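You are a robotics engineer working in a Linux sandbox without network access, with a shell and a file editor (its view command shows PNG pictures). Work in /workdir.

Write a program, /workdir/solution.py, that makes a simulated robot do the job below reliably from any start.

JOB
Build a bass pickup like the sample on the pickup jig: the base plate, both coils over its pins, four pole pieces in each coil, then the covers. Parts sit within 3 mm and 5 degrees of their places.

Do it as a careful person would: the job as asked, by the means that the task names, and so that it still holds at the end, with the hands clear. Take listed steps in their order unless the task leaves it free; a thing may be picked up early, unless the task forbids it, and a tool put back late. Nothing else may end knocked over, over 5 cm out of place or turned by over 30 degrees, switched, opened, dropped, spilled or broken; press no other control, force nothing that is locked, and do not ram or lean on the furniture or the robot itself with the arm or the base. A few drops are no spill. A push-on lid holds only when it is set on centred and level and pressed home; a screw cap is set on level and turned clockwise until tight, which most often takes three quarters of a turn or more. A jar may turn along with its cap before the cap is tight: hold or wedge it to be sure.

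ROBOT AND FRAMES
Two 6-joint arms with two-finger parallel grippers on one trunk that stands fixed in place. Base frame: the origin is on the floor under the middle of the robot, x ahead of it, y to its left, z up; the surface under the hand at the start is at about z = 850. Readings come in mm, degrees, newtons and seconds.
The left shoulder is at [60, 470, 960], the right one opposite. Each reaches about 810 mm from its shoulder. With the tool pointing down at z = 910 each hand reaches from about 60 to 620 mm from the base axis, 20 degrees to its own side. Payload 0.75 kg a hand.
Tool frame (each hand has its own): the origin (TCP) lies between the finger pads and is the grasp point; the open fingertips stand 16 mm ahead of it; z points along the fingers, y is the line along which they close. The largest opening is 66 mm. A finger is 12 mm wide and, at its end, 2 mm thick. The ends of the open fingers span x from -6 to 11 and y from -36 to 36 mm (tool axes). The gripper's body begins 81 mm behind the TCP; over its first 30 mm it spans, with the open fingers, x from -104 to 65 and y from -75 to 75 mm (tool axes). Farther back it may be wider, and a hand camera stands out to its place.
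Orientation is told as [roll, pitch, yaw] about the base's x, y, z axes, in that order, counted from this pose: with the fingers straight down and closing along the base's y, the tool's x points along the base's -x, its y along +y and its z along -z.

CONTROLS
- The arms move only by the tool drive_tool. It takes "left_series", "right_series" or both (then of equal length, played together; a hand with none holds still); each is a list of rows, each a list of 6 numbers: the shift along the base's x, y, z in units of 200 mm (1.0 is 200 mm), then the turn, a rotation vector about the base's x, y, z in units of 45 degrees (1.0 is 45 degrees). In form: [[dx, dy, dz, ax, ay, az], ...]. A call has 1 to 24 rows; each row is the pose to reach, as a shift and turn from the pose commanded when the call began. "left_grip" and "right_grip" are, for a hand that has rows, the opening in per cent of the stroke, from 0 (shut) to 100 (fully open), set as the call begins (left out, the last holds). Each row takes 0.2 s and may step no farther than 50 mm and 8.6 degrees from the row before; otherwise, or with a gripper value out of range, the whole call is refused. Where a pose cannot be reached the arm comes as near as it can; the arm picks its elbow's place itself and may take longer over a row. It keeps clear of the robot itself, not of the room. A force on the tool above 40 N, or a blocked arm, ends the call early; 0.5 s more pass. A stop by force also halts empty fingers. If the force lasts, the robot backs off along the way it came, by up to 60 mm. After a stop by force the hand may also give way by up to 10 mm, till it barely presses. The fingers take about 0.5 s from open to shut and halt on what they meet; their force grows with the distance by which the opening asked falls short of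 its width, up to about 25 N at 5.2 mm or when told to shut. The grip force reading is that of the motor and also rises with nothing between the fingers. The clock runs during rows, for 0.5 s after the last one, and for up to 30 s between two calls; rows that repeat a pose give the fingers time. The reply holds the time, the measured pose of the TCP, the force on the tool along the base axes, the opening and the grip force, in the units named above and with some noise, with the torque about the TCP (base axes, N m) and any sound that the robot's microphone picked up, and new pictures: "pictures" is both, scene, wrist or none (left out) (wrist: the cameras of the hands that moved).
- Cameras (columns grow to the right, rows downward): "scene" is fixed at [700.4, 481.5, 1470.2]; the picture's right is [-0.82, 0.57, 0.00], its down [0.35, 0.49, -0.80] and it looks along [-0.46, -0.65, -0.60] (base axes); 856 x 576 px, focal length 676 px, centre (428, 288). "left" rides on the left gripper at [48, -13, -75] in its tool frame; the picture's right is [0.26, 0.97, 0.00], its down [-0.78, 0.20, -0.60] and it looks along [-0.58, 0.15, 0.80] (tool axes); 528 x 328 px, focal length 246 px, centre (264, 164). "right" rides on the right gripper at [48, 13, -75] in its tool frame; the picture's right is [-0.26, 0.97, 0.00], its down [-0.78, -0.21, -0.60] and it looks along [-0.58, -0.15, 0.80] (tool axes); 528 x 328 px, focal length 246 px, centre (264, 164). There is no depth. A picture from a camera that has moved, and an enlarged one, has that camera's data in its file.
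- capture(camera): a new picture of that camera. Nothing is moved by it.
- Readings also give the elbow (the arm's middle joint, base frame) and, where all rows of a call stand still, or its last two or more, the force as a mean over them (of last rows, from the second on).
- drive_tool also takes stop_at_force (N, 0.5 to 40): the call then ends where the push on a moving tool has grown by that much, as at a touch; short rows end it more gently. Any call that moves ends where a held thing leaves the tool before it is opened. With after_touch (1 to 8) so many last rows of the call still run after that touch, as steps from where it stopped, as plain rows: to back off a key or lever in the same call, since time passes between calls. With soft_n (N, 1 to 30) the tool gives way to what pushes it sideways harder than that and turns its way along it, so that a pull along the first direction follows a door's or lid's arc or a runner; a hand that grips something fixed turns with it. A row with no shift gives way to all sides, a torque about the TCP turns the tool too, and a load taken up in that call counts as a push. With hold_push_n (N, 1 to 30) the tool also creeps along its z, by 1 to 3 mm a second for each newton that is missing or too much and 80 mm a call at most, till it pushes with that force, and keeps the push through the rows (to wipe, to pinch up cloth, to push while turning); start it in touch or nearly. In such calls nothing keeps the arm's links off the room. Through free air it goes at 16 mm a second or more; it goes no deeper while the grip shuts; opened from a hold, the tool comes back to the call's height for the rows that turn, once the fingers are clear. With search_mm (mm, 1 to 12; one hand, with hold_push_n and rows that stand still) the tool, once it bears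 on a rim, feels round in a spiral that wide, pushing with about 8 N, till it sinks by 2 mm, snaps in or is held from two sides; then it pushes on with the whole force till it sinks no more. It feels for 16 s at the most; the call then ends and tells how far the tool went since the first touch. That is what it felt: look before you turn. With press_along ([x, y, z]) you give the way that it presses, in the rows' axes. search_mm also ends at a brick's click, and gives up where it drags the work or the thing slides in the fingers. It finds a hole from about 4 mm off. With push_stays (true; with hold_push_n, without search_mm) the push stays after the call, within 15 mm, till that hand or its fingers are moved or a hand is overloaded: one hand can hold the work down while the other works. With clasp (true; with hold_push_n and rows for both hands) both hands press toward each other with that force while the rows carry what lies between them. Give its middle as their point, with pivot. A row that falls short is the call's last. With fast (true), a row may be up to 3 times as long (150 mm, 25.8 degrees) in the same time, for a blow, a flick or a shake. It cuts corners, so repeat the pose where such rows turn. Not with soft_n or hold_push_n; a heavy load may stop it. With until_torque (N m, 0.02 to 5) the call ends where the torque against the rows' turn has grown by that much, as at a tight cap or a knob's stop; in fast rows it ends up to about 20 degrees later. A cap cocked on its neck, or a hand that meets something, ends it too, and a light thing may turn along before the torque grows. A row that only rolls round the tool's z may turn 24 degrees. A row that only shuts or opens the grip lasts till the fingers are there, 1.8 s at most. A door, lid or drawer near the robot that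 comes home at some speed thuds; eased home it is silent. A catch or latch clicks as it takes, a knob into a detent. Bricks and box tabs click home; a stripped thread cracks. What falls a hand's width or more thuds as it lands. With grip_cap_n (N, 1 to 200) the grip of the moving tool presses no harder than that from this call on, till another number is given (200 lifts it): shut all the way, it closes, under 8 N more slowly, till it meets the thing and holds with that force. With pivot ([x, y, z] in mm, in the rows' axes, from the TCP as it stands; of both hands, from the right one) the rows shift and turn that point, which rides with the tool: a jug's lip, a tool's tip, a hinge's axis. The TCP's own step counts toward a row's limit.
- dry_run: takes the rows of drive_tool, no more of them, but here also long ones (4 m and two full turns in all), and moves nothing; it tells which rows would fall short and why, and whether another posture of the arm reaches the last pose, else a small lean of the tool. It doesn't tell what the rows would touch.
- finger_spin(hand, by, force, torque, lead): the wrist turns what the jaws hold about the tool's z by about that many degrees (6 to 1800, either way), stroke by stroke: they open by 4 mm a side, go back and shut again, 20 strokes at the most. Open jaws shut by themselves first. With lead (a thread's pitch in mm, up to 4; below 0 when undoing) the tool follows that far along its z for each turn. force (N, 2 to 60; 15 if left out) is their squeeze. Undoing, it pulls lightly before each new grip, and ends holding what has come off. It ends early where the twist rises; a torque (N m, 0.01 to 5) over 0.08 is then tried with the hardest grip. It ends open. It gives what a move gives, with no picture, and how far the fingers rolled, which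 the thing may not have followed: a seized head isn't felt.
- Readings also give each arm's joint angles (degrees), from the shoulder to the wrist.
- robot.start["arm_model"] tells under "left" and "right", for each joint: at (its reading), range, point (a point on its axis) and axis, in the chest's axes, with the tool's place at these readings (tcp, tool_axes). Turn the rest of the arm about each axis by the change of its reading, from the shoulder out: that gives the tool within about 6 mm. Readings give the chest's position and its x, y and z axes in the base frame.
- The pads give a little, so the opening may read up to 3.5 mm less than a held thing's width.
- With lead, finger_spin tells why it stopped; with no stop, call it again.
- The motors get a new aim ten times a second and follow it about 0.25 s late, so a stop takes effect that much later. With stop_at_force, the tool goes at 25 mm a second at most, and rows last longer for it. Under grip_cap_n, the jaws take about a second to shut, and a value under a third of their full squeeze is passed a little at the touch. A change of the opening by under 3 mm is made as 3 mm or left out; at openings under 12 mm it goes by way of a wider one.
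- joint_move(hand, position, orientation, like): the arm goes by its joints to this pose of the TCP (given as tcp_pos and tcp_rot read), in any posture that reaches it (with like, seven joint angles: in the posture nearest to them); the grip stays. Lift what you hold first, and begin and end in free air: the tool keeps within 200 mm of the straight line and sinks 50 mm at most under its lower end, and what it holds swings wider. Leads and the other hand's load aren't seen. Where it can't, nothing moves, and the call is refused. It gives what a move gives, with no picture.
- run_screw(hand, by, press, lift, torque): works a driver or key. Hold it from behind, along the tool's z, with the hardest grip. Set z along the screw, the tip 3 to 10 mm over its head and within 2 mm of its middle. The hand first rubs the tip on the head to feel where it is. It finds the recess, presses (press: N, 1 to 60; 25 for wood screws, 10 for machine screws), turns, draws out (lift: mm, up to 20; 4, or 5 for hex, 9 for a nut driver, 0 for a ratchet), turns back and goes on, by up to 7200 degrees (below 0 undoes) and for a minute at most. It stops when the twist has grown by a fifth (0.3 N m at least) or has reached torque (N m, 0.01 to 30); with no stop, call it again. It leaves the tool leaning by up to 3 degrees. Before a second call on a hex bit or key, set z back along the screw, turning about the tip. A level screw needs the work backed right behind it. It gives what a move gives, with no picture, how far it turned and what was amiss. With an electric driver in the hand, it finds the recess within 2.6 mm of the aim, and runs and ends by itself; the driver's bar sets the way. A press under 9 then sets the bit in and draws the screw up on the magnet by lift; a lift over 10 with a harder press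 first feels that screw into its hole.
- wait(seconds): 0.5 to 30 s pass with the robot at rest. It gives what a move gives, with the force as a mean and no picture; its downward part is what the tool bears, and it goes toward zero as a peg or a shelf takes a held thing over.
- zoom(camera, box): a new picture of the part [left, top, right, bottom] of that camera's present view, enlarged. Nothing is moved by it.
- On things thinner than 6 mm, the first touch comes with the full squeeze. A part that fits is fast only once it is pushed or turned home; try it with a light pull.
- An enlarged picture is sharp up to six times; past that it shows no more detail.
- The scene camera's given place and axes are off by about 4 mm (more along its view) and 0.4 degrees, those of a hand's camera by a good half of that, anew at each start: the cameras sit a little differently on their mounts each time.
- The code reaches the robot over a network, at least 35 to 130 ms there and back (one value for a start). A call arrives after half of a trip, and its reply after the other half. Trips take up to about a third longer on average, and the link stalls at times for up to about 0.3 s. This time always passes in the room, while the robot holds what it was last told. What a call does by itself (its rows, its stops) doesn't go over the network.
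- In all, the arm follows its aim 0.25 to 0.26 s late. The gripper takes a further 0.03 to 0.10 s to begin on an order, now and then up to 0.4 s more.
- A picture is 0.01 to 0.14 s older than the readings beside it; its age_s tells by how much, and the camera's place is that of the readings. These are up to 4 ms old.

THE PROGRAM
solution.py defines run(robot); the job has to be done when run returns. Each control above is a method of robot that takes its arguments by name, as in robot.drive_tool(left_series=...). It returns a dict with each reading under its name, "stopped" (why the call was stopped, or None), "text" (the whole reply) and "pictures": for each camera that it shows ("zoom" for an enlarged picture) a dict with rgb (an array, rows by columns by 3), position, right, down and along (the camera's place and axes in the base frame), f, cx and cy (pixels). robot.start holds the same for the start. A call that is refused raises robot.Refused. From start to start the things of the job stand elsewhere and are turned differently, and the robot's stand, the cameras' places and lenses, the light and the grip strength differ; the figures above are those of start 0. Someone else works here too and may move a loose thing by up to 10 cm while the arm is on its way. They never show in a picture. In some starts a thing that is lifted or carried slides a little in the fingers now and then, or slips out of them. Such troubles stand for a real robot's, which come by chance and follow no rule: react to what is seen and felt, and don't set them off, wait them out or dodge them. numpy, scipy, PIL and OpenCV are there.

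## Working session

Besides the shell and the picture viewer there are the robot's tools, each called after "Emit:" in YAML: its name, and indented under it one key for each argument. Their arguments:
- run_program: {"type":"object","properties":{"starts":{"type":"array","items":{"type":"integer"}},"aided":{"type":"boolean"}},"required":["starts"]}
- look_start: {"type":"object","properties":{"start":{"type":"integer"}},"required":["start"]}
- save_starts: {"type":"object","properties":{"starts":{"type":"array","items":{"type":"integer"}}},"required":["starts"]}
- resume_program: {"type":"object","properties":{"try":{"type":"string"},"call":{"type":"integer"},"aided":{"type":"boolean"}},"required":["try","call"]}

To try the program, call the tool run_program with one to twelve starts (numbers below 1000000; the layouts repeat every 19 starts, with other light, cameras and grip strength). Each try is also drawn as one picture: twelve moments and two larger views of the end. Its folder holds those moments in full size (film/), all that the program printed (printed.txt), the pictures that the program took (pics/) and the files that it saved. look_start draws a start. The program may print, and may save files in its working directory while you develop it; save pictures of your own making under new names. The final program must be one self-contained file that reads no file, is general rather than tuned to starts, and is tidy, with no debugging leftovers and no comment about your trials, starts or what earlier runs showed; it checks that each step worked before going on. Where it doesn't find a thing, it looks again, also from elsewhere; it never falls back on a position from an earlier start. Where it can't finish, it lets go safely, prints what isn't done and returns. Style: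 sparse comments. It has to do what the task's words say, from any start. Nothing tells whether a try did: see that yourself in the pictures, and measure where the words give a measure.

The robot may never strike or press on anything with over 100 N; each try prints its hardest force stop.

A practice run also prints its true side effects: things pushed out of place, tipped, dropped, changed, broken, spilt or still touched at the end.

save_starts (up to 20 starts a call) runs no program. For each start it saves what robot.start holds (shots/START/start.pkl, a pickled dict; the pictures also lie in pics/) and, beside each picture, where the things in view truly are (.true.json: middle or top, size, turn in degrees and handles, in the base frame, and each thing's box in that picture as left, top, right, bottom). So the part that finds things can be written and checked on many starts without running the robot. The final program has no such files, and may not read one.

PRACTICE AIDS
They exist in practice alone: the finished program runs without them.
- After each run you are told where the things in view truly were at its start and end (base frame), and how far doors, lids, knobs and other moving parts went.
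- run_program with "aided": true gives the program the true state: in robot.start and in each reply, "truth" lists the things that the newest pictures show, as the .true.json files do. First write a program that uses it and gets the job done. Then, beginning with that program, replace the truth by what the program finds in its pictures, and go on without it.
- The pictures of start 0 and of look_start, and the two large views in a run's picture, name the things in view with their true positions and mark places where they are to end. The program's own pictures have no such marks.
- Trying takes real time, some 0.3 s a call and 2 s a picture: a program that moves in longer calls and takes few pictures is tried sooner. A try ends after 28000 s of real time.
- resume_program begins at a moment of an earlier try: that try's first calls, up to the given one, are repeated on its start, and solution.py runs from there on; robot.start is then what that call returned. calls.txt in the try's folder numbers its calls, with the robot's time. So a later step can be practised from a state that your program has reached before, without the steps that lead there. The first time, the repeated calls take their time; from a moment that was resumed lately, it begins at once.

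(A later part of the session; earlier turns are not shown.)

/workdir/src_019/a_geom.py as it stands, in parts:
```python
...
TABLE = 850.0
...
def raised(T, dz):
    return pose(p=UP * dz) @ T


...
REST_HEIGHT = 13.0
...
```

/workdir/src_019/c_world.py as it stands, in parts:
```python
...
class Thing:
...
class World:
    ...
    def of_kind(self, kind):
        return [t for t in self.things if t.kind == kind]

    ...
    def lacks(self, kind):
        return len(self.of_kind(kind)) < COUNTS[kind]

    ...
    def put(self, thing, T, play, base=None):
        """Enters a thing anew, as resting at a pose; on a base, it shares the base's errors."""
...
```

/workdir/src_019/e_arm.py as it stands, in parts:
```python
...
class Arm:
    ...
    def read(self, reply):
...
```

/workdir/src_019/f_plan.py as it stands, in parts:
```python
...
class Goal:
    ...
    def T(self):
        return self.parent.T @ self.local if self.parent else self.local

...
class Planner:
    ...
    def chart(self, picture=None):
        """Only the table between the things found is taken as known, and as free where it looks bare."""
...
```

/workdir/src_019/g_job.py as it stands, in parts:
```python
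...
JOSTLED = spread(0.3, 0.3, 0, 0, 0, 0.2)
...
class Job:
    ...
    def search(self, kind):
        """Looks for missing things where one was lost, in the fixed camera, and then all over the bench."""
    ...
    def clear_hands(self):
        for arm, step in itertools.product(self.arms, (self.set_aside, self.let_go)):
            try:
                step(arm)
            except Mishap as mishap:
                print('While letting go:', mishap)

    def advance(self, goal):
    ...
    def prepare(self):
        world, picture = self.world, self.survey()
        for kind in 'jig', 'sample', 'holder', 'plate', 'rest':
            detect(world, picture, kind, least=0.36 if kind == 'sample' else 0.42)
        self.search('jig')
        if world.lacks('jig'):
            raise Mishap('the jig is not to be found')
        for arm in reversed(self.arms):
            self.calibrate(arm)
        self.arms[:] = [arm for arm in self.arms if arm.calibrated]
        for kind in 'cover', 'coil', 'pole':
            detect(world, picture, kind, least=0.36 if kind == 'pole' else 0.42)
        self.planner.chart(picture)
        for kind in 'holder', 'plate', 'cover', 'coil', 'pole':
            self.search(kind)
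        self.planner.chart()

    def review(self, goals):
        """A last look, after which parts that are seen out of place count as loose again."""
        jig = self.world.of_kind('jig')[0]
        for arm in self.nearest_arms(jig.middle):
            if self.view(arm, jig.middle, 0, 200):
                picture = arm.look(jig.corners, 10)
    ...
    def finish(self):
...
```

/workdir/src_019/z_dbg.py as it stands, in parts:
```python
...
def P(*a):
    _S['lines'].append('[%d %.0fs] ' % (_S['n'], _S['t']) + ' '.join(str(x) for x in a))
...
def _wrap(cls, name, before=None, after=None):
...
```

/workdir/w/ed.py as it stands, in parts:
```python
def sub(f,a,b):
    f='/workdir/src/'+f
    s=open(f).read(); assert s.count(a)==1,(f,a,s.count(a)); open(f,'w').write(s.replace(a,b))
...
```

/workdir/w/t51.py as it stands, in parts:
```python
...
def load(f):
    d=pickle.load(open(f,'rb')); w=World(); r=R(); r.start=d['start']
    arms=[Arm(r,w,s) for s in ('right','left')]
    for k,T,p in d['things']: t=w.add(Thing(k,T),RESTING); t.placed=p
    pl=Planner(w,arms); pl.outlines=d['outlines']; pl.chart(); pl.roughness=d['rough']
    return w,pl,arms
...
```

```bash
cd /workdir; ls w; cat src/z_dbg.py; head -20 runs/019_start89/trace.txt | cut -c1-200; cat w/smoke.py
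```

```text
003_start0.png
003_start3.png
box_014_start40.pkl
build.sh
cal1.pkl
cal1.py
cal2.pkl
cal2.py
cal3.py
cand0.pkl
cand1.pkl
det_012_start4.pkl
det_012_start8.pkl
dim_coil.png
dim_cover.png
dim_holder.png
dim_jig.png
dim_plate.png
dims.py
drops.pkl
e1.py
e2.py
e3.py
e4.py
e5.py
e6.py
e7.py
e8.py
e9.py
ed.py
exp_collect.py
exp_drop.py
exp_inject.py
exp_inject2.py
exp_inject3.py
explib.py
fallen_coil_017_start62.pkl
fallen_cover_018_start63.pkl
fallen_cover_018_start68.pkl
fallen_plate_017_start55.pkl
fallen_plate_017_start60.pkl
fallen_pole_018_start58.pkl
fing.py
fr.py
fr2.py
fr3.py
fr4.py
held_012_start0.pkl
held_012_start13.pkl
held_012_start6.pkl
held_012_start8.pkl
held_012_start9.pkl
inhand.pkl
inj.sh
kin.py
lag.py
lib.py
m.png
m0.png
m1.png
m2.png
mont.py
o0.txt
o1.txt
o2.txt
plate_013_start20.pkl
plate_013_start21.pkl
plate_013_start22.pkl
plate_013_start24.pkl
plate_013_start26.pkl
plate_013_start29.pkl
plate_013_start30.pkl
plate_013_start31.pkl
plate_013_start33.pkl
plate_013_start34.pkl
plate_013_start36.pkl
plate_013_start37.pkl
plot.py
replay.py
short.sh
sight0.pkl
sight1.pkl
smoke.py
st.py
state_017_start63_201.pkl
state_017_start66_168.pkl
sum.sh
sv.py
sv2.py
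sv3.py
t1.py
t10.py
t11.py
t12.py
t13.py
t14.py
t15.py
t2.py
t20.py
t21.py
t22.py
t23.py
t24.py
t25.py
t26.py
t27.py
t28.py
t29.py
t3.py
t30.py
t31.py
t32.py
t33.py
t34.py
t35.py
t36.py
t37.py
t38.py
t39.py
t4.py
t40.py
t41.py
t42.py
t43.py
t44.py
t45.py
t46.py
t5.py
t50.py
t51.py
t52.py
t53.py
t54.py
t55.py
t56.py
t57.py
t6.py
t7.py
t8.py
t9.py
util.py
v.py
vis0.py


# ======== development logging (not part of the final program)
import pickle, time, traceback
np.set_printoptions(precision=2, suppress=True, linewidth=220)
_plain_run = run
_S = dict(n=0, t=0.0, log=[], lines=[], pic=None, truth=None, fits=[], sight=[])
def P(*a):
    _S['lines'].append('[%d %.0fs] ' % (_S['n'], _S['t']) + ' '.join(str(x) for x in a))
class _Spy:
    def __init__(s, robot):
        s._r = robot; s.start = robot.start; s.Refused = robot.Refused
        _S['log'].append(('start', {}, s._strip(robot.start)))
    def _strip(s, r):
        d = {k: v for k, v in r.items() if k not in ('pictures', 'text')}
        d['cams'] = {k: {a: b for a, b in v.items() if a != 'rgb'} for k, v in (r.get('pictures') or {}).items()}
        return d
    def __getattr__(s, name):
        def call(**kw):
            try: r = getattr(s._r, name)(**kw)
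            except s.Refused as e:
                _S['log'].append((name, kw, dict(refused=str(e)))); P('REFUSED', name, kw, e); raise
            _S['n'] += 1; _S['t'] = r.get('t', _S['t']) or _S['t']
            _S['log'].append((name, kw, s._strip(r)))
            if r.get('stopped'): P('STOPPED', name, r['stopped'])
            for l in r.get('text', '').split('\n'):
                if 'sound' in l.lower() or 'heard' in l.lower(): P('SOUND', l)
            if r.get('truth'): _S['truth'] = r['truth']
            return r
        return call
def _wrap(cls, name, before=None, after=None):
    f = getattr(cls, name) if isinstance(cls, type) else cls[name]
    def g(*a, **k):
        if before: before(*a, **k)
        r = f(*a, **k)
        if after: after(r, *a, **k)
        return r
    if isinstance(cls, type): setattr(cls, name, g)
    else: cls[name] = g
def _fmt(T): return '%s yaw %.1f tilt %.1f' % (T[:3, 3].round(1), yaw_of(T) / DEG, np.arccos(np.clip(T[2, 2], -1, 1)) / DEG)
def _flush():
    if _S['pic'] is not None and _S.get('draw', True): cv2.imwrite('v%04d.jpg' % _S['pic'][0], _S['pic'][1], [1, 88])
    _S['pic'] = None
def _newpic(p, *a, **k):
    _flush(); im = p.rgb[:, :, ::-1].copy(); k = 2 if im.shape[1] < 1000 else 1
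    edge = cv2.morphologyEx(p.mask.astype(np.uint8), cv2.MORPH_GRADIENT, np.ones((2, 2), np.uint8)) > 0; im[edge] = (255, 128, 0)
    _S['pic'] = [_S['n'], cv2.resize(im, None, fx=k, fy=k, interpolation=cv2.INTER_CUBIC), p, k]
def _overlay(fit, picture, prior, S, outline, step):
    _S['fit'] = fit; _S['fits'] = _S['fits'][-3:] + [fit]
    if _S['pic'] is None or picture.f != _S['pic'][2].f or fit.H is None: return
    n, im, p, k = _S['pic']
    if k == 1 and fit.quality < 0.3: return
    _, uv, _ = p.project(fit.M, outline(fit.M))
    for u in uv[picture.shows(uv)]:
        cv2.circle(im, tuple(int(v) for v in ((u + .5) * k - .5) * 16), 20, (0, 255, 0) if fit.quality > 0.3 else (0, 0, 255), -1, cv2.LINE_AA, 4)
_wrap(Arm, 'look', after=_newpic); _wrap(Scene, 'panorama', after=_newpic); _wrap(globals(), 'locate', after=_overlay)
def _matched(fit, w, picture, thing, slack=0.0):
    if fit.seen:
        M, J = w.predict(picture.source, thing); x = untwist(inv(M) @ fit.M)
        P('   match', thing.kind + ('+' if np.any(slack) else ''), 'q %.2f n %d chi %.0f' % (fit.quality, fit.seen, fit.surprise), x[:3].round(1), (x[3:] / DEG).round(1))
_wrap(World, 'match', after=_matched)
_wrap(Arm, 'find_fingers', after=lambda r, a: P('fingers', a.side, r, 'q %.2f' % _S['fit'].quality, a.eye[:3, 3]))
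def _force(a): return _S['log'][-1][2].get(a.side + '_force')
_wrap(Arm, 'move', after=lambda r, a, h, free=True: P('      move', a.side[0], h[:3, 3].round(1), 'miss', (a.hand - h)[:3, 3].round(1), 'off %.1f' % a.offset(h)[0], 'F', _force(a), 'w', a.width))
_wrap(Arm, 'lower', after=lambda r, a, h: r or P('    BLOCKED', np.round(a.offset(h), 1), a.push))
_wrap(Arm, 'grip', after=lambda r, a, w: P('    grip', a.side[0], w, '->', r))
def _errs(a): e = a.errors; return '%s off %s sag %s mount %s %s lead %s' % (a.side, e[:6] / DEG, e[6:9] / DEG, e[9:12], e[12:15] / DEG, (a.learned / DEG).ravel())
_wrap(Job, 'calibrate', after=lambda r, j, a: P('calibrated', a.calibrated, _errs(a)))
_wrap(Job, 'prepare', after=lambda r, j: [P('known', t.kind, _fmt(t.T)) for t in j.world.things])
_wrap(Planner, 'route', after=lambda r, j, t, g: P('ROUTE', t.kind, _fmt(t.T), 'cost %.1f' % r[0], *([r[1].side, 'goal' if r[2] is g else 'spot', _fmt(r[2].T)] if r[1] else [])))
_wrap(Job, 'pick', after=lambda r, j, a, t, g: P('picked', _fmt(a.grasp)) if r else P('NOT PICKED'))
def _held(r, j, a, p, k):
    f = _S['fits'][-3:]; o = [untwist(a.taken @ a.eye @ x.M @ pose(p=a.taken[:3, 3]) ) for x in f]
    P('   in hand q %.2f %.2f %.2f n %d' % (f[0].quality, f[1].quality, f[2].quality, f[0].seen), 'change', (a.grasp - a.taken)[:3, 3].round(1), (untwist(a.grasp @ inv(a.taken))[3:] / DEG).round(1), 'wide', (-o[2][3:] / DEG).round(1))
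_wrap(Job, 'in_hand', after=_held)
_wrap(Job, 'confirm', after=lambda r, j, a, t, g: P('PLACED' if r else 'SET DOWN' if not g.parent else 'NOT SEATED', t.kind, np.round(g.miss(t), 2)))
_wrap(Job, 'dislodge', before=lambda j, t, a, h, s: P('SHOVE', t.kind, _fmt(t.T), a.side, _fmt(h), s))
_wrap(Job, 'press', before=lambda *a: P('PRESS'))
_wrap(Job, 'search', before=lambda j, k: j.world.lacks(k) and P('SEARCH', k, j.world.lost_at))
_wrap(Job, 'examine', before=lambda j, k, p, r, t=0: j.world.lacks(k) and P('EXAMINE', k, p.round(), r, t))
_wrap(Job, 'review', after=lambda r, j, gs: P('REVIEW', [g.part and np.round(g.miss(g.part), 1) for g in j.goals]))
_wrap(Sighting, '__init__', after=lambda r, s, *a: _S['sight'].append(s))
def _detected(r, w, p, k, *a, **kw):
    S = sorted(_S['sight'], key=lambda s: -s.merit); _S['sight'] = []
    if S: P('  detect', k, ' '.join('%s(%d,%d,%d t%d)%.2f' % ('*' * (s.thing in w.things), *(s.thing.middle - [0, 0, 850]), np.arccos(np.clip(s.thing.T[2, 2], -1, 1)) / DEG, s.merit) for s in S[:len(w.of_kind(k)) * (p.source.__class__ is Scene) + 4]), 'hints', len(r))
_wrap(globals(), 'detect', after=_detected)
_wrap(Job, '__init__', after=lambda r, j, *a: _S.update(job=j))
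_wrap(Mishap, '__init__', before=lambda m, *a: P('MISHAP', *a))
def run(robot):
    t0 = time.process_time()
    try: _plain_run(_Spy(robot))
    except Exception: P(traceback.format_exc()); print(traceback.format_exc()[-600:])
    for a in _S['job'].arms: P('end', _errs(a))
    P('cpu %.0f' % (time.process_time() - t0)); _flush()
    open('trace.txt', 'w').write('\n'.join(_S['lines']) + '\n'); pickle.dump(_S['log'], open('log.pkl', 'wb'))
[1 2s]       move r [ 250.  -469.9 1069.9] miss [-0.2  1.1 -0.2] off 1.1 F [3.2, 0.8, 2.3] w 65.9
[2 4s]       move l [ 250.   470.1 1069.9] miss [ 0.4  1.1 -0.2] off 1.2 F [3.1, -0.5, 3.0] w 65.9
[10 4s]   detect jig *(384,-253,9 t0)0.59 (242,-180,10 t0)0.24 (242,-232,10 t0)0.24 hints 0
[10 4s]   detect sample *(508,-250,27 t0)0.46 (542,-190,27 t0)0.22 (402,-355,27 t0)0.18 (487,-467,27 t0)0.17 (467,-377,27 t0)0.17 hints 0
[10 4s]   detect holder *(493,-52,6 t0)0.70 (495,-12,7 t0)0.43 (492,-92,7 t0)0.37 hints 0
[10 4s]   detect plate *(358,-38,11 t0)0.65 (325,-115,14 t0)0.29 (375,-245,14 t0)0.22 hints 0
[10 4s]   detect rest (358,-38,6 t0)0.30 hints 0
[11 12s]       move l [462.1 -18.4 940.7] miss [-2.8 -1.3 -0.7] off 3.1 F [-7.2, 8.5, -2.1] w 65.9
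[12 13s]     grip l 66.0 -> 65.9
[14 14s] fingers left True q 0.72 [ 42.04 -13.79 -93.7 ]
[16 15s]    match holder q 0.70 n 163 chi 3 [-3.1 -0.2  2.5] [1.5 2.6 2.8]
[17 18s]       move l [483.9   9.6 942. ] miss [-0.7 -0.6 -1. ] off 0.9 F [4.7, -4.1, -0.5] w 65.9
[19 19s]    match holder q 0.70 n 172 chi 0 [-0.3  0.3 -0.2] [0.  0.  0.1]
[19 19s]    match plate q 0.59 n 50 chi 3 [ 1.4 -0.   1.4] [ 0.1 -0.  -0.1]
[20 22s]       move l [460.3 -60.3 947.5] miss [ 0.6 -0.5  1.9] off 0.8 F [1.3, -0.8, 2.3] w 65.9
[22 23s]    match holder q 0.69 n 154 chi 1 [-0.1  0.3  0.1] [-0.   0.2 -0.1]
[22 23s]    match plate q 0.67 n 12 chi 0 [0. 0. 0.] [ 0.  0. -0.]
[22 23s] calibrated True left off [-0.63  0.09 -0.22  2.02  0.85  2.44] sag [0.09 0.03 0.02] mount [ 0.15 -0.2   0.02] [-0.06  0.01  0.05] lead [-0.01  0.01  0.    0.01  0.05  0.02  0.01  0.03 -0.06  
[23 26s]       move l [ 250.   470.1 1069.9] miss [ 0.5 -0.1  0.2] off 0.5 F [3.2, -0.7, 2.1] w 65.9
[24 27s]       move r [ 368.3 -254.1  950. ] miss [-0.4 -0.4 -0.1] off 0.6 F [-4.1, -2.5, -1.1] w 65.9
from replay import *
os.makedirs('/tmp/smoke',exist_ok=True); os.chdir('/tmp/smoke')
G={'__name__':'prog'}; exec(compile(open('/workdir/solution.py').read(),'prog','exec'),G); G['_S']['draw']=False
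rb=Replay(sys.argv[1])
try: G['run'](rb)
except End: print('ended at',rb.i)
for l in G['_S']['lines']:
    if any(k in l for k in sys.argv[2].split('|')): print(l[:170])
```

```bash
cd /workdir; grep -h "detect rest" runs/01[3-9]_*/trace.txt | awk '{print $(NF-2)}' | sed 's/.*)//' | sort -n | tr '\n' ' '; echo; grep -L "detect rest" runs/01[3-9]_*/trace.txt; grep -h "detect plate" runs/01[3-9]_*/trace.txt | grep "^\[10 " | awk '{print $5 $6}' | sed 's/.*)//' | sort -n | tr '\n' ' '; python3 - <<'E'
import json,glob
for s in range(0,19):
    f=glob.glob('/workdir/shots/%d/pics/*scene*.true.json'%s) or glob.glob('/workdir/shots/%d/*scene*.true.json'%s)
    d=json.load(open(f[0]))
    if s==0: print(type(d), (d[:2] if isinstance(d,list) else list(d.keys())))
E
```

```text
0.27 0.29 0.30 0.32 0.48 0.48 0.49 0.49 0.50 0.50 0.50 0.50 0.51 0.52 0.52 0.52 0.52 0.53 0.53 0.53 0.53 0.53 0.53 0.53 0.53 0.53 0.54 0.54 0.54 0.54 0.54 0.55 0.55 0.55 0.55 0.55 0.55 0.56 0.56 0.56 0.57 0.57 0.58 0.58 0.58 0.58 0.58 0.59 0.59 0.59 0.59 0.59 0.59 0.59 0.59 0.59 0.60 0.60 0.61 0.61 0.61 0.61 0.62 0.62 0.62 0.62 0.62 0.64 0.64 0.64 0.64 0.65 0.69 0.70 
0.58 0.58 0.59 0.61 0.61 0.61 0.62 0.62 0.62 0.62 0.63 0.63 0.63 0.63 0.64 0.65 0.65 0.65 0.66 <class 'dict'> ['time_s', 'things']
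```

```bash
cd /workdir; grep -H "detect rest" runs/01[3-9]_*/trace.txt | grep -v '\*' | cut -c1-120; python3 - <<'E'
import json,glob
for s in range(0,19):
    f=glob.glob('/workdir/shots/%d/pics/*scene*.true.json'%s) or glob.glob('/workdir/shots/%d/*scene*.true.json'%s)
    d=json.load(open(f[0]))['things']
    print(s,[(t['name'],t.get('middle'),t.get('turn_deg',t.get('turn'))) for t in d if 'plate' in t['name'] or 'rest' in t['name']])
E
cat w/replay.py | head -50
```

```text
runs/017_start56/trace.txt:[9 4s]   detect rest (308,151,6 t0)0.27 hints 1
runs/018_start56/trace.txt:[9 4s]   detect rest (309,151,6 t0)0.29 hints 1
runs/019_start77/trace.txt:[11 4s]   detect rest (428,48,6 t0)0.32 hints 0
runs/019_start89/trace.txt:[10 4s]   detect rest (358,-38,6 t0)0.30 hints 0
0 [('base plate', None, None), ('plate rest', None, None)]
1 [('base plate', None, None), ('plate rest', None, None)]
2 [('base plate', None, None), ('plate rest', None, None)]
3 [('base plate', None, None), ('plate rest', None, None)]
4 [('base plate', None, None), ('plate rest', None, None)]
5 [('base plate', None, None), ('plate rest', None, None)]
6 [('base plate', None, None), ('plate rest', None, None)]
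7 [('base plate', None, None), ('plate rest', None, None)]
8 [('base plate', None, None), ('plate rest', None, None)]
9 [('base plate', None, None), ('plate rest', None, None)]
10 [('base plate', None, None), ('plate rest', None, None)]
11 [('base plate', None, None), ('plate rest', None, None)]
12 [('base plate', None, None), ('plate rest', None, None)]
13 [('base plate', None, None), ('plate rest', None, None)]
14 [('base plate', None, None), ('plate rest', None, None)]
15 [('base plate', None, None), ('plate rest', None, None)]
16 [('base plate', None, None), ('plate rest', None, None)]
17 [('base plate', None, None), ('plate rest', None, None)]
18 [('base plate', None, None), ('plate rest', None, None)]
import pickle,glob,cv2,numpy as np,os,sys
class End(BaseException): pass
class Replay:
    class Refused(Exception): pass
    def __init__(s,run):
        s.L=pickle.load(open(f'/workdir/runs/{run}/log.pkl','rb')); s.i=0; d=f'/workdir/runs/{run}/pics'
        s.F=sorted((f for f in glob.glob(d+'/*.png') if not os.path.basename(f).startswith('000_')),key=lambda f:int(os.path.basename(f).split('_')[0]))
        s.start=dict(s.L[0][2]); s.start['pictures']={k:dict(v,rgb=cv2.imread(f'{d}/000_{k}.png')[:,:,::-1].copy()) for k,v in s.start['cams'].items()}
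    def __getattr__(s,name):
        def call(**kw):
            s.i+=1
            if s.i>=len(s.L): raise End()
            n,k,r=s.L[s.i]
            if n!=name: print('diverged at',s.i,n,name); raise End()
            if 'refused' in r: raise s.Refused(r['refused'])
            r=dict(r,text=''); r['pictures']={c:dict(v,rgb=cv2.imread(s.F.pop(0))[:,:,::-1].copy()) for c,v in r['cams'].items()}
            return r
        return call
def program(run):
    src=open(f'/workdir/runs/{run}/solution.py').read().split('# ======== development')[0]; G={'__name__':'prog'}; exec(compile(src,'prog','exec'),G); return G
```

```bash
cd /workdir; python3 - <<'E'
import json,glob
for s in range(0,19):
    f=glob.glob('/workdir/shots/%d/pics/*scene*.true.json'%s) or glob.glob('/workdir/shots/%d/*scene*.true.json'%s)
    d=json.load(open(f[0]))['things']
    if s==0: print([t for t in d if 'rest' in t['name']])
    print(s,[[v for k,v in t.items() if k not in('name',) and 'box' not in k and 'size' not in k] for t in d if 'plate' in t['name'] or 'rest' in t['name']])
E
grep -h "known plate\|known rest" runs/019_start77/trace.txt runs/019_start89/trace.txt runs/019_start76/trace.txt runs/018_start56/trace.txt
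```

```text
[{'name': 'plate rest', 'centre': [358.0, -41.0, 856.0], 'size': [150.0, 60.0, 13.0], 'yaw': -83.0, 'tilt': 0, 'foot_top_z': [850.0, 863.0], 'box': [360, 343, 471, 420]}]
0 [[[358.0, -41.0, 867.0], -83.0, 0, [863.0, 872.0]], [[358.0, -41.0, 856.0], -83.0, 0, [850.0, 863.0]]]
1 [[[428.0, 43.0, 867.0], -97.0, 0, [863.0, 872.0]], [[428.0, 43.0, 856.0], -97.0, 0, [850.0, 863.0]]]
2 [[[310.0, 115.0, 867.0], -90.0, 0, [863.0, 872.0]], [[310.0, 115.0, 856.0], -90.0, 0, [850.0, 863.0]]]
3 [[[310.0, 15.0, 867.0], -90.0, 0, [863.0, 872.0]], [[310.0, 15.0, 856.0], -90.0, 0, [850.0, 863.0]]]
4 [[[362.0, -10.0, 867.0], -91.0, 0, [863.0, 872.0]], [[362.0, -10.0, 856.0], -91.0, 0, [850.0, 863.0]]]
5 [[[312.0, 11.0, 867.0], -90.0, 0, [863.0, 872.0]], [[312.0, 11.0, 856.0], -90.0, 0, [850.0, 863.0]]]
6 [[[418.0, 108.0, 867.0], -91.0, 0, [863.0, 872.0]], [[418.0, 108.0, 856.0], -91.0, 0, [850.0, 863.0]]]
7 [[[295.0, 61.0, 867.0], -86.0, 0, [863.0, 872.0]], [[295.0, 61.0, 856.0], -86.0, 0, [850.0, 863.0]]]
8 [[[410.0, 165.0, 867.0], -90.0, 0, [863.0, 872.0]], [[410.0, 165.0, 856.0], -90.0, 0, [850.0, 863.0]]]
9 [[[347.0, 160.0, 867.0], -92.0, 0, [863.0, 872.0]], [[347.0, 160.0, 856.0], -92.0, 0, [850.0, 863.0]]]
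10 [[[331.0, -8.0, 867.0], -90.0, 0, [863.0, 872.0]], [[331.0, -8.0, 856.0], -90.0, 0, [850.0, 863.0]]]
11 [[[332.0, 174.0, 867.0], -84.0, 0, [863.0, 872.0]], [[332.0, 174.0, 856.0], -84.0, 0, [850.0, 863.0]]]
12 [[[318.0, 100.0, 867.0], -90.0, 0, [863.0, 872.0]], [[318.0, 100.0, 856.0], -90.0, 0, [850.0, 863.0]]]
13 [[[360.0, -35.0, 867.0], -90.0, 0, [863.0, 872.0]], [[360.0, -35.0, 856.0], -90.0, 0, [850.0, 863.0]]]
14 [[[346.0, 55.0, 867.0], -75.0, 0, [863.0, 872.0]], [[346.0, 55.0, 856.0], -75.0, 0, [850.0, 863.0]]]
15 [[[365.0, 46.0, 867.0], -88.0, 0, [863.0, 872.0]], [[365.0, 46.0, 856.0], -88.0, 0, [850.0, 863.0]]]
16 [[[412.0, -36.0, 867.0], -92.0, 0, [863.0, 872.0]], [[412.0, -36.0, 856.0], -92.0, 0, [850.0, 863.0]]]
17 [[[341.0, -2.0, 867.0], -98.0, 0, [863.0, 872.0]], [[341.0, -2.0, 856.0], -98.0, 0, [850.0, 863.0]]]
18 [[[304.0, 154.0, 867.0], -90.0, 0, [863.0, 872.0]], [[304.0, 154.0, 856.0], -90.0, 0, [850.0, 863.0]]]
[36 36s] known plate [430.2  43.3 861.4] yaw 83.9 tilt 0.1
[35 38s] known plate [360.5 -34.3 861.4] yaw 90.3 tilt 0.1
[76 118s] known plate [355.9 -38.5 863.4] yaw 97.5 tilt 0.0
[76 118s] known rest [355.7 -38.4 850. ] yaw 97.3 tilt 0.0
[60 92s] known plate [306.1 152.5 862.2] yaw 90.1 tilt 0.0
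```

```bash
cd /workdir/w; export OMP_NUM_THREADS=1 OPENBLAS_NUM_THREADS=1; python3 - <<'E'
from ed import *
sub('/workdir/src/g_job.py', """            self.search(kind)
        self.planner.chart()

    def review""", """            self.search(kind)
        for plate in world.of_kind('plate'):
            # The plate all but hides its rest, which then shows only by the plate's height.
            if world.lacks('rest') and plate.T[2, 3] > TABLE + REST_HEIGHT / 2:
                world.put(Thing('rest', plate.T), raised(plate.T, -REST_HEIGHT), JOSTLED, plate)
        self.planner.chart()

    def review""")
sub('/workdir/src/g_job.py', """    except Mishap as mishap:
        print('Stopped:', mishap)
    job.finish()""", """    except Exception as error:
        print('Stopped:', error)
    job.finish()""")
sub('/workdir/src/z_dbg.py', """_wrap(Mishap, '__init__'""", """_plain_build = Job.build
def _build(j):
    try: _plain_build(j)
    except Mishap: raise
    except Exception: P(traceback.format_exc()); print(traceback.format_exc()[-600:]); raise
Job.build = _build
_wrap(Mishap, '__init__'""")
E
cat ed.py; ./build.sh; cat exp_inject3.py; cat short.sh; timeout 500 python3 smoke.py 019_start89 'Traceback|PLACED|MISHAP|known rest|known plate'
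```

```text
def sub(f,a,b):
    f='/workdir/src/'+f
    s=open(f).read(); assert s.count(a)==1,(f,a,s.count(a)); open(f,'w').write(s.replace(a,b))
def between(f,a,b,new):
    f='/workdir/src/'+f
    s=open(f).read(); assert s.count(a)==1,(f,a,s.count(a)); i=s.index(a); j=s.index(b,i+1) if b else len(s); open(f,'w').write(s[:i]+new+s[j:])
2006 ../solution.py


class _Abort(Exception): pass
_left = dict(plate=['path'], coil=['wall'], cover=['path', 'path'], pole=['path', 'path']); _rng = {}
_approach = Job.approach
def _inject(job, arm, goal):
    rng = _rng.setdefault(0, np.random.default_rng(int(abs(job.arms[0].q.sum()) * 1e6)))
    k = goal.kind
    if goal.parent and _left[k] and (k != 'plate' or rng.random() < 0.5):
        how = _left[k].pop(0); now = arm.hand @ inv(arm.grasp); hand = None
        if how == 'path':
            s = rng.uniform(0, 1) ** 1.5 if k != 'plate' else rng.uniform(0.2, 0.7)
            hand = pose(p=(goal.T - now)[:3, 3] * [s, s, 0] + UP * (TABLE + 68 - now[2, 3])) @ arm.hand
        else:
            for _ in range(80):
                t = job.world.of_kind(rng.choice(['jig', 'holder']))[0]
                T = t.T @ flat(rng.uniform(-60, 60), rng.choice([-1, 1]) * (t.shape.size[1] / 2 + 12 + 1.5), 13, rng.choice([0, np.pi]))
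                h = T @ arm.grasp
                if job.planner.strain(arm, h, 30, None) < 20 and outside(job.planner.bench, T[None, :3, 3])[0] < -20 and job.world.clearance(Thing(k, raised(T, -13)).body) > 0:
                    hand = h; break
        if hand is not None and arm.reaches(hand):
            arm.travel(raised(hand, 10)); arm.settle(hand)
            P('DROP', k, how, hand[:3, 3].round())
            try: arm.grip(arm.width + 6)
            finally:
                arm.robot.wait(seconds=1.5)
                if sum(l.count('thud') for l in _S['lines'][-5:]) > 1: raise _Abort('fell off')
    _left['plate'] = []
    return _approach(job, arm, goal)
Job.approach = _inject
def _build(job):
    job.prepare()
    plate, = job.fill([Goal('plate', flat(0, 0, 20), job.world.of_kind('jig')[0])])
    coils = [Goal('coil', flat(30 * s, -17 * s, 3), plate) for s in SIDES]
    try: job.fill(coils)
    except Mishap as m: P('MISHAP GAVE UP coil'); job.clear_hands()
    coils = [g.part for g in coils if g.part]
    try: job.fill([Goal('pole', flat(x, 0, 0), coil) for coil in coils for x in BORES][:2])
    except Mishap as m: P('MISHAP GAVE UP pole'); job.clear_hands()
    job.fill([Goal('cover', np.eye(4), coil) for coil in coils])
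Job.build = _build
def _true(r, j, k, p, *a):
    if j.world.lost_at is not None and _S['truth']:
        t = [t for t in _S['truth'] if k in t['name'] and 'rest' not in t['name'] and 'holder' not in t['name']]
        if t: t = min(t, key=lambda t: norm((p - t['centre'])[:2])); P('  TRUE', t['centre'], 'yaw', t['yaw'], 'tilt', t['tilt'])
_wrap(Job, 'examine', after=_true)
#!/bin/sh
# one line per run: event letters
cd /workdir; for d in runs/$1_start*; do printf "%s: " ${d##*start}; grep -E 'DROP|MISHAP|SHOVE|PLACED|SET DOWN|NOT |cpu' $d/trace.txt | grep -v 'not in the fingers' | sed -E 's/^\[([0-9]+) [0-9]+s\] /\1 /; s/ (\[|path|wall).*//; s/MISHAP the [a-z]+ /!/; s/PLACED /+/; s/SET DOWN /_/; s/DROP /v/; s/SHOVE.*/S/; s/NOT PICKED/np/' | cut -c1-22 | tr '\n' ';' ; echo; done
Trying again: the coil is not where it was
[35 38s] known plate [360.5 -34.3 861.4] yaw 90.3 tilt 0.1
[81 90s] PLACED plate [ 0.45 -0.05]
[114 120s] PLACED coil [ 0.25 -0.06]
[120 126s] MISHAP the coil is not where it was
[160 164s] PLACED coil [ 0.17 -0.18]
[193 197s] PLACED pole [0.34 0.04]
[239 242s] PLACED pole [0.24 0.02]
[271 272s] PLACED pole [0.23 0.02]
[307 306s] PLACED pole [0.31 0.03]
[366 359s] PLACED pole [0.27 0.03]
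[403 393s] PLACED pole [0.5  0.02]
[438 425s] PLACED pole [0.34 0.  ]
[476 461s] PLACED pole [0.23 0.05]
[510 492s] PLACED cover [0.23 0.03]
[544 522s] PLACED cover [ 0.09 -0.01]Traceback (most recent call last):
  File "<stdin>", line 2, in <module>
  File "/workdir/w/ed.py", line 3, in sub
    s=open(f).read(); assert s.count(a)==1,(f,a,s.count(a)); open(f,'w').write(s.replace(a,b))
      ~~~~^^^
FileNotFoundError: [Errno 2] No such file or directory: '/workdir/src//workdir/src/g_job.py'
```

```bash
cd /workdir/w; export OMP_NUM_THREADS=1 OPENBLAS_NUM_THREADS=1; python3 - <<'E'
from ed import *
sub('g_job.py', """            self.search(kind)
        self.planner.chart()

    def review""", """            self.search(kind)
        for plate in world.of_kind('plate'):
            # The plate all but hides its rest, which then shows only by the plate's height.
            if world.lacks('rest') and plate.T[2, 3] > TABLE + REST_HEIGHT / 2:
                world.put(Thing('rest', plate.T), raised(plate.T, -REST_HEIGHT), JOSTLED, plate)
        self.planner.chart()

    def review""")
sub('g_job.py', """    except Mishap as mishap:
        print('Stopped:', mishap)
    job.finish()""", """    except Exception as error:
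        print('Stopped:', error)
    job.finish()""")
sub('z_dbg.py', """_wrap(Mishap, '__init__'""", """_plain_build = Job.build
def _traced(j):
    try: _plain_build(j)
    except Mishap: raise
    except Exception: P(traceback.format_exc()); print(traceback.format_exc()[-600:]); raise
Job.build = _traced
_wrap(Mishap, '__init__'""")
s=open('exp_inject3.py').read().replace("Job.build = _build","_plain_build = _build"); open('exp_inject3.py','w').write(s)
E
./build.sh; timeout 500 python3 smoke.py 019_start89 'Traceback|PLACED|MISHAP|known rest|known plate|diverged'
```

```text
2016 ../solution.py
Trying again: the coil is not where it was
[35 38s] known plate [360.5 -34.3 861.4] yaw 90.3 tilt 0.1
[35 38s] known rest [360.5 -34.3 848.4] yaw 90.3 tilt 0.1
[81 90s] PLACED plate [ 0.45 -0.05]
[114 120s] PLACED coil [ 0.25 -0.06]
[120 126s] MISHAP the coil is not where it was
[160 164s] PLACED coil [ 0.17 -0.18]
[193 197s] PLACED pole [0.34 0.04]
[239 242s] PLACED pole [0.24 0.02]
[271 272s] PLACED pole [0.23 0.02]
[307 306s] PLACED pole [0.31 0.03]
[366 359s] PLACED pole [0.27 0.03]
[403 393s] PLACED pole [0.5  0.02]
[438 425s] PLACED pole [0.34 0.  ]
[476 461s] PLACED pole [0.23 0.05]
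[510 492s] PLACED cover [0.23 0.03]
[544 522s] PLACED cover [ 0.09 -0.01]
```

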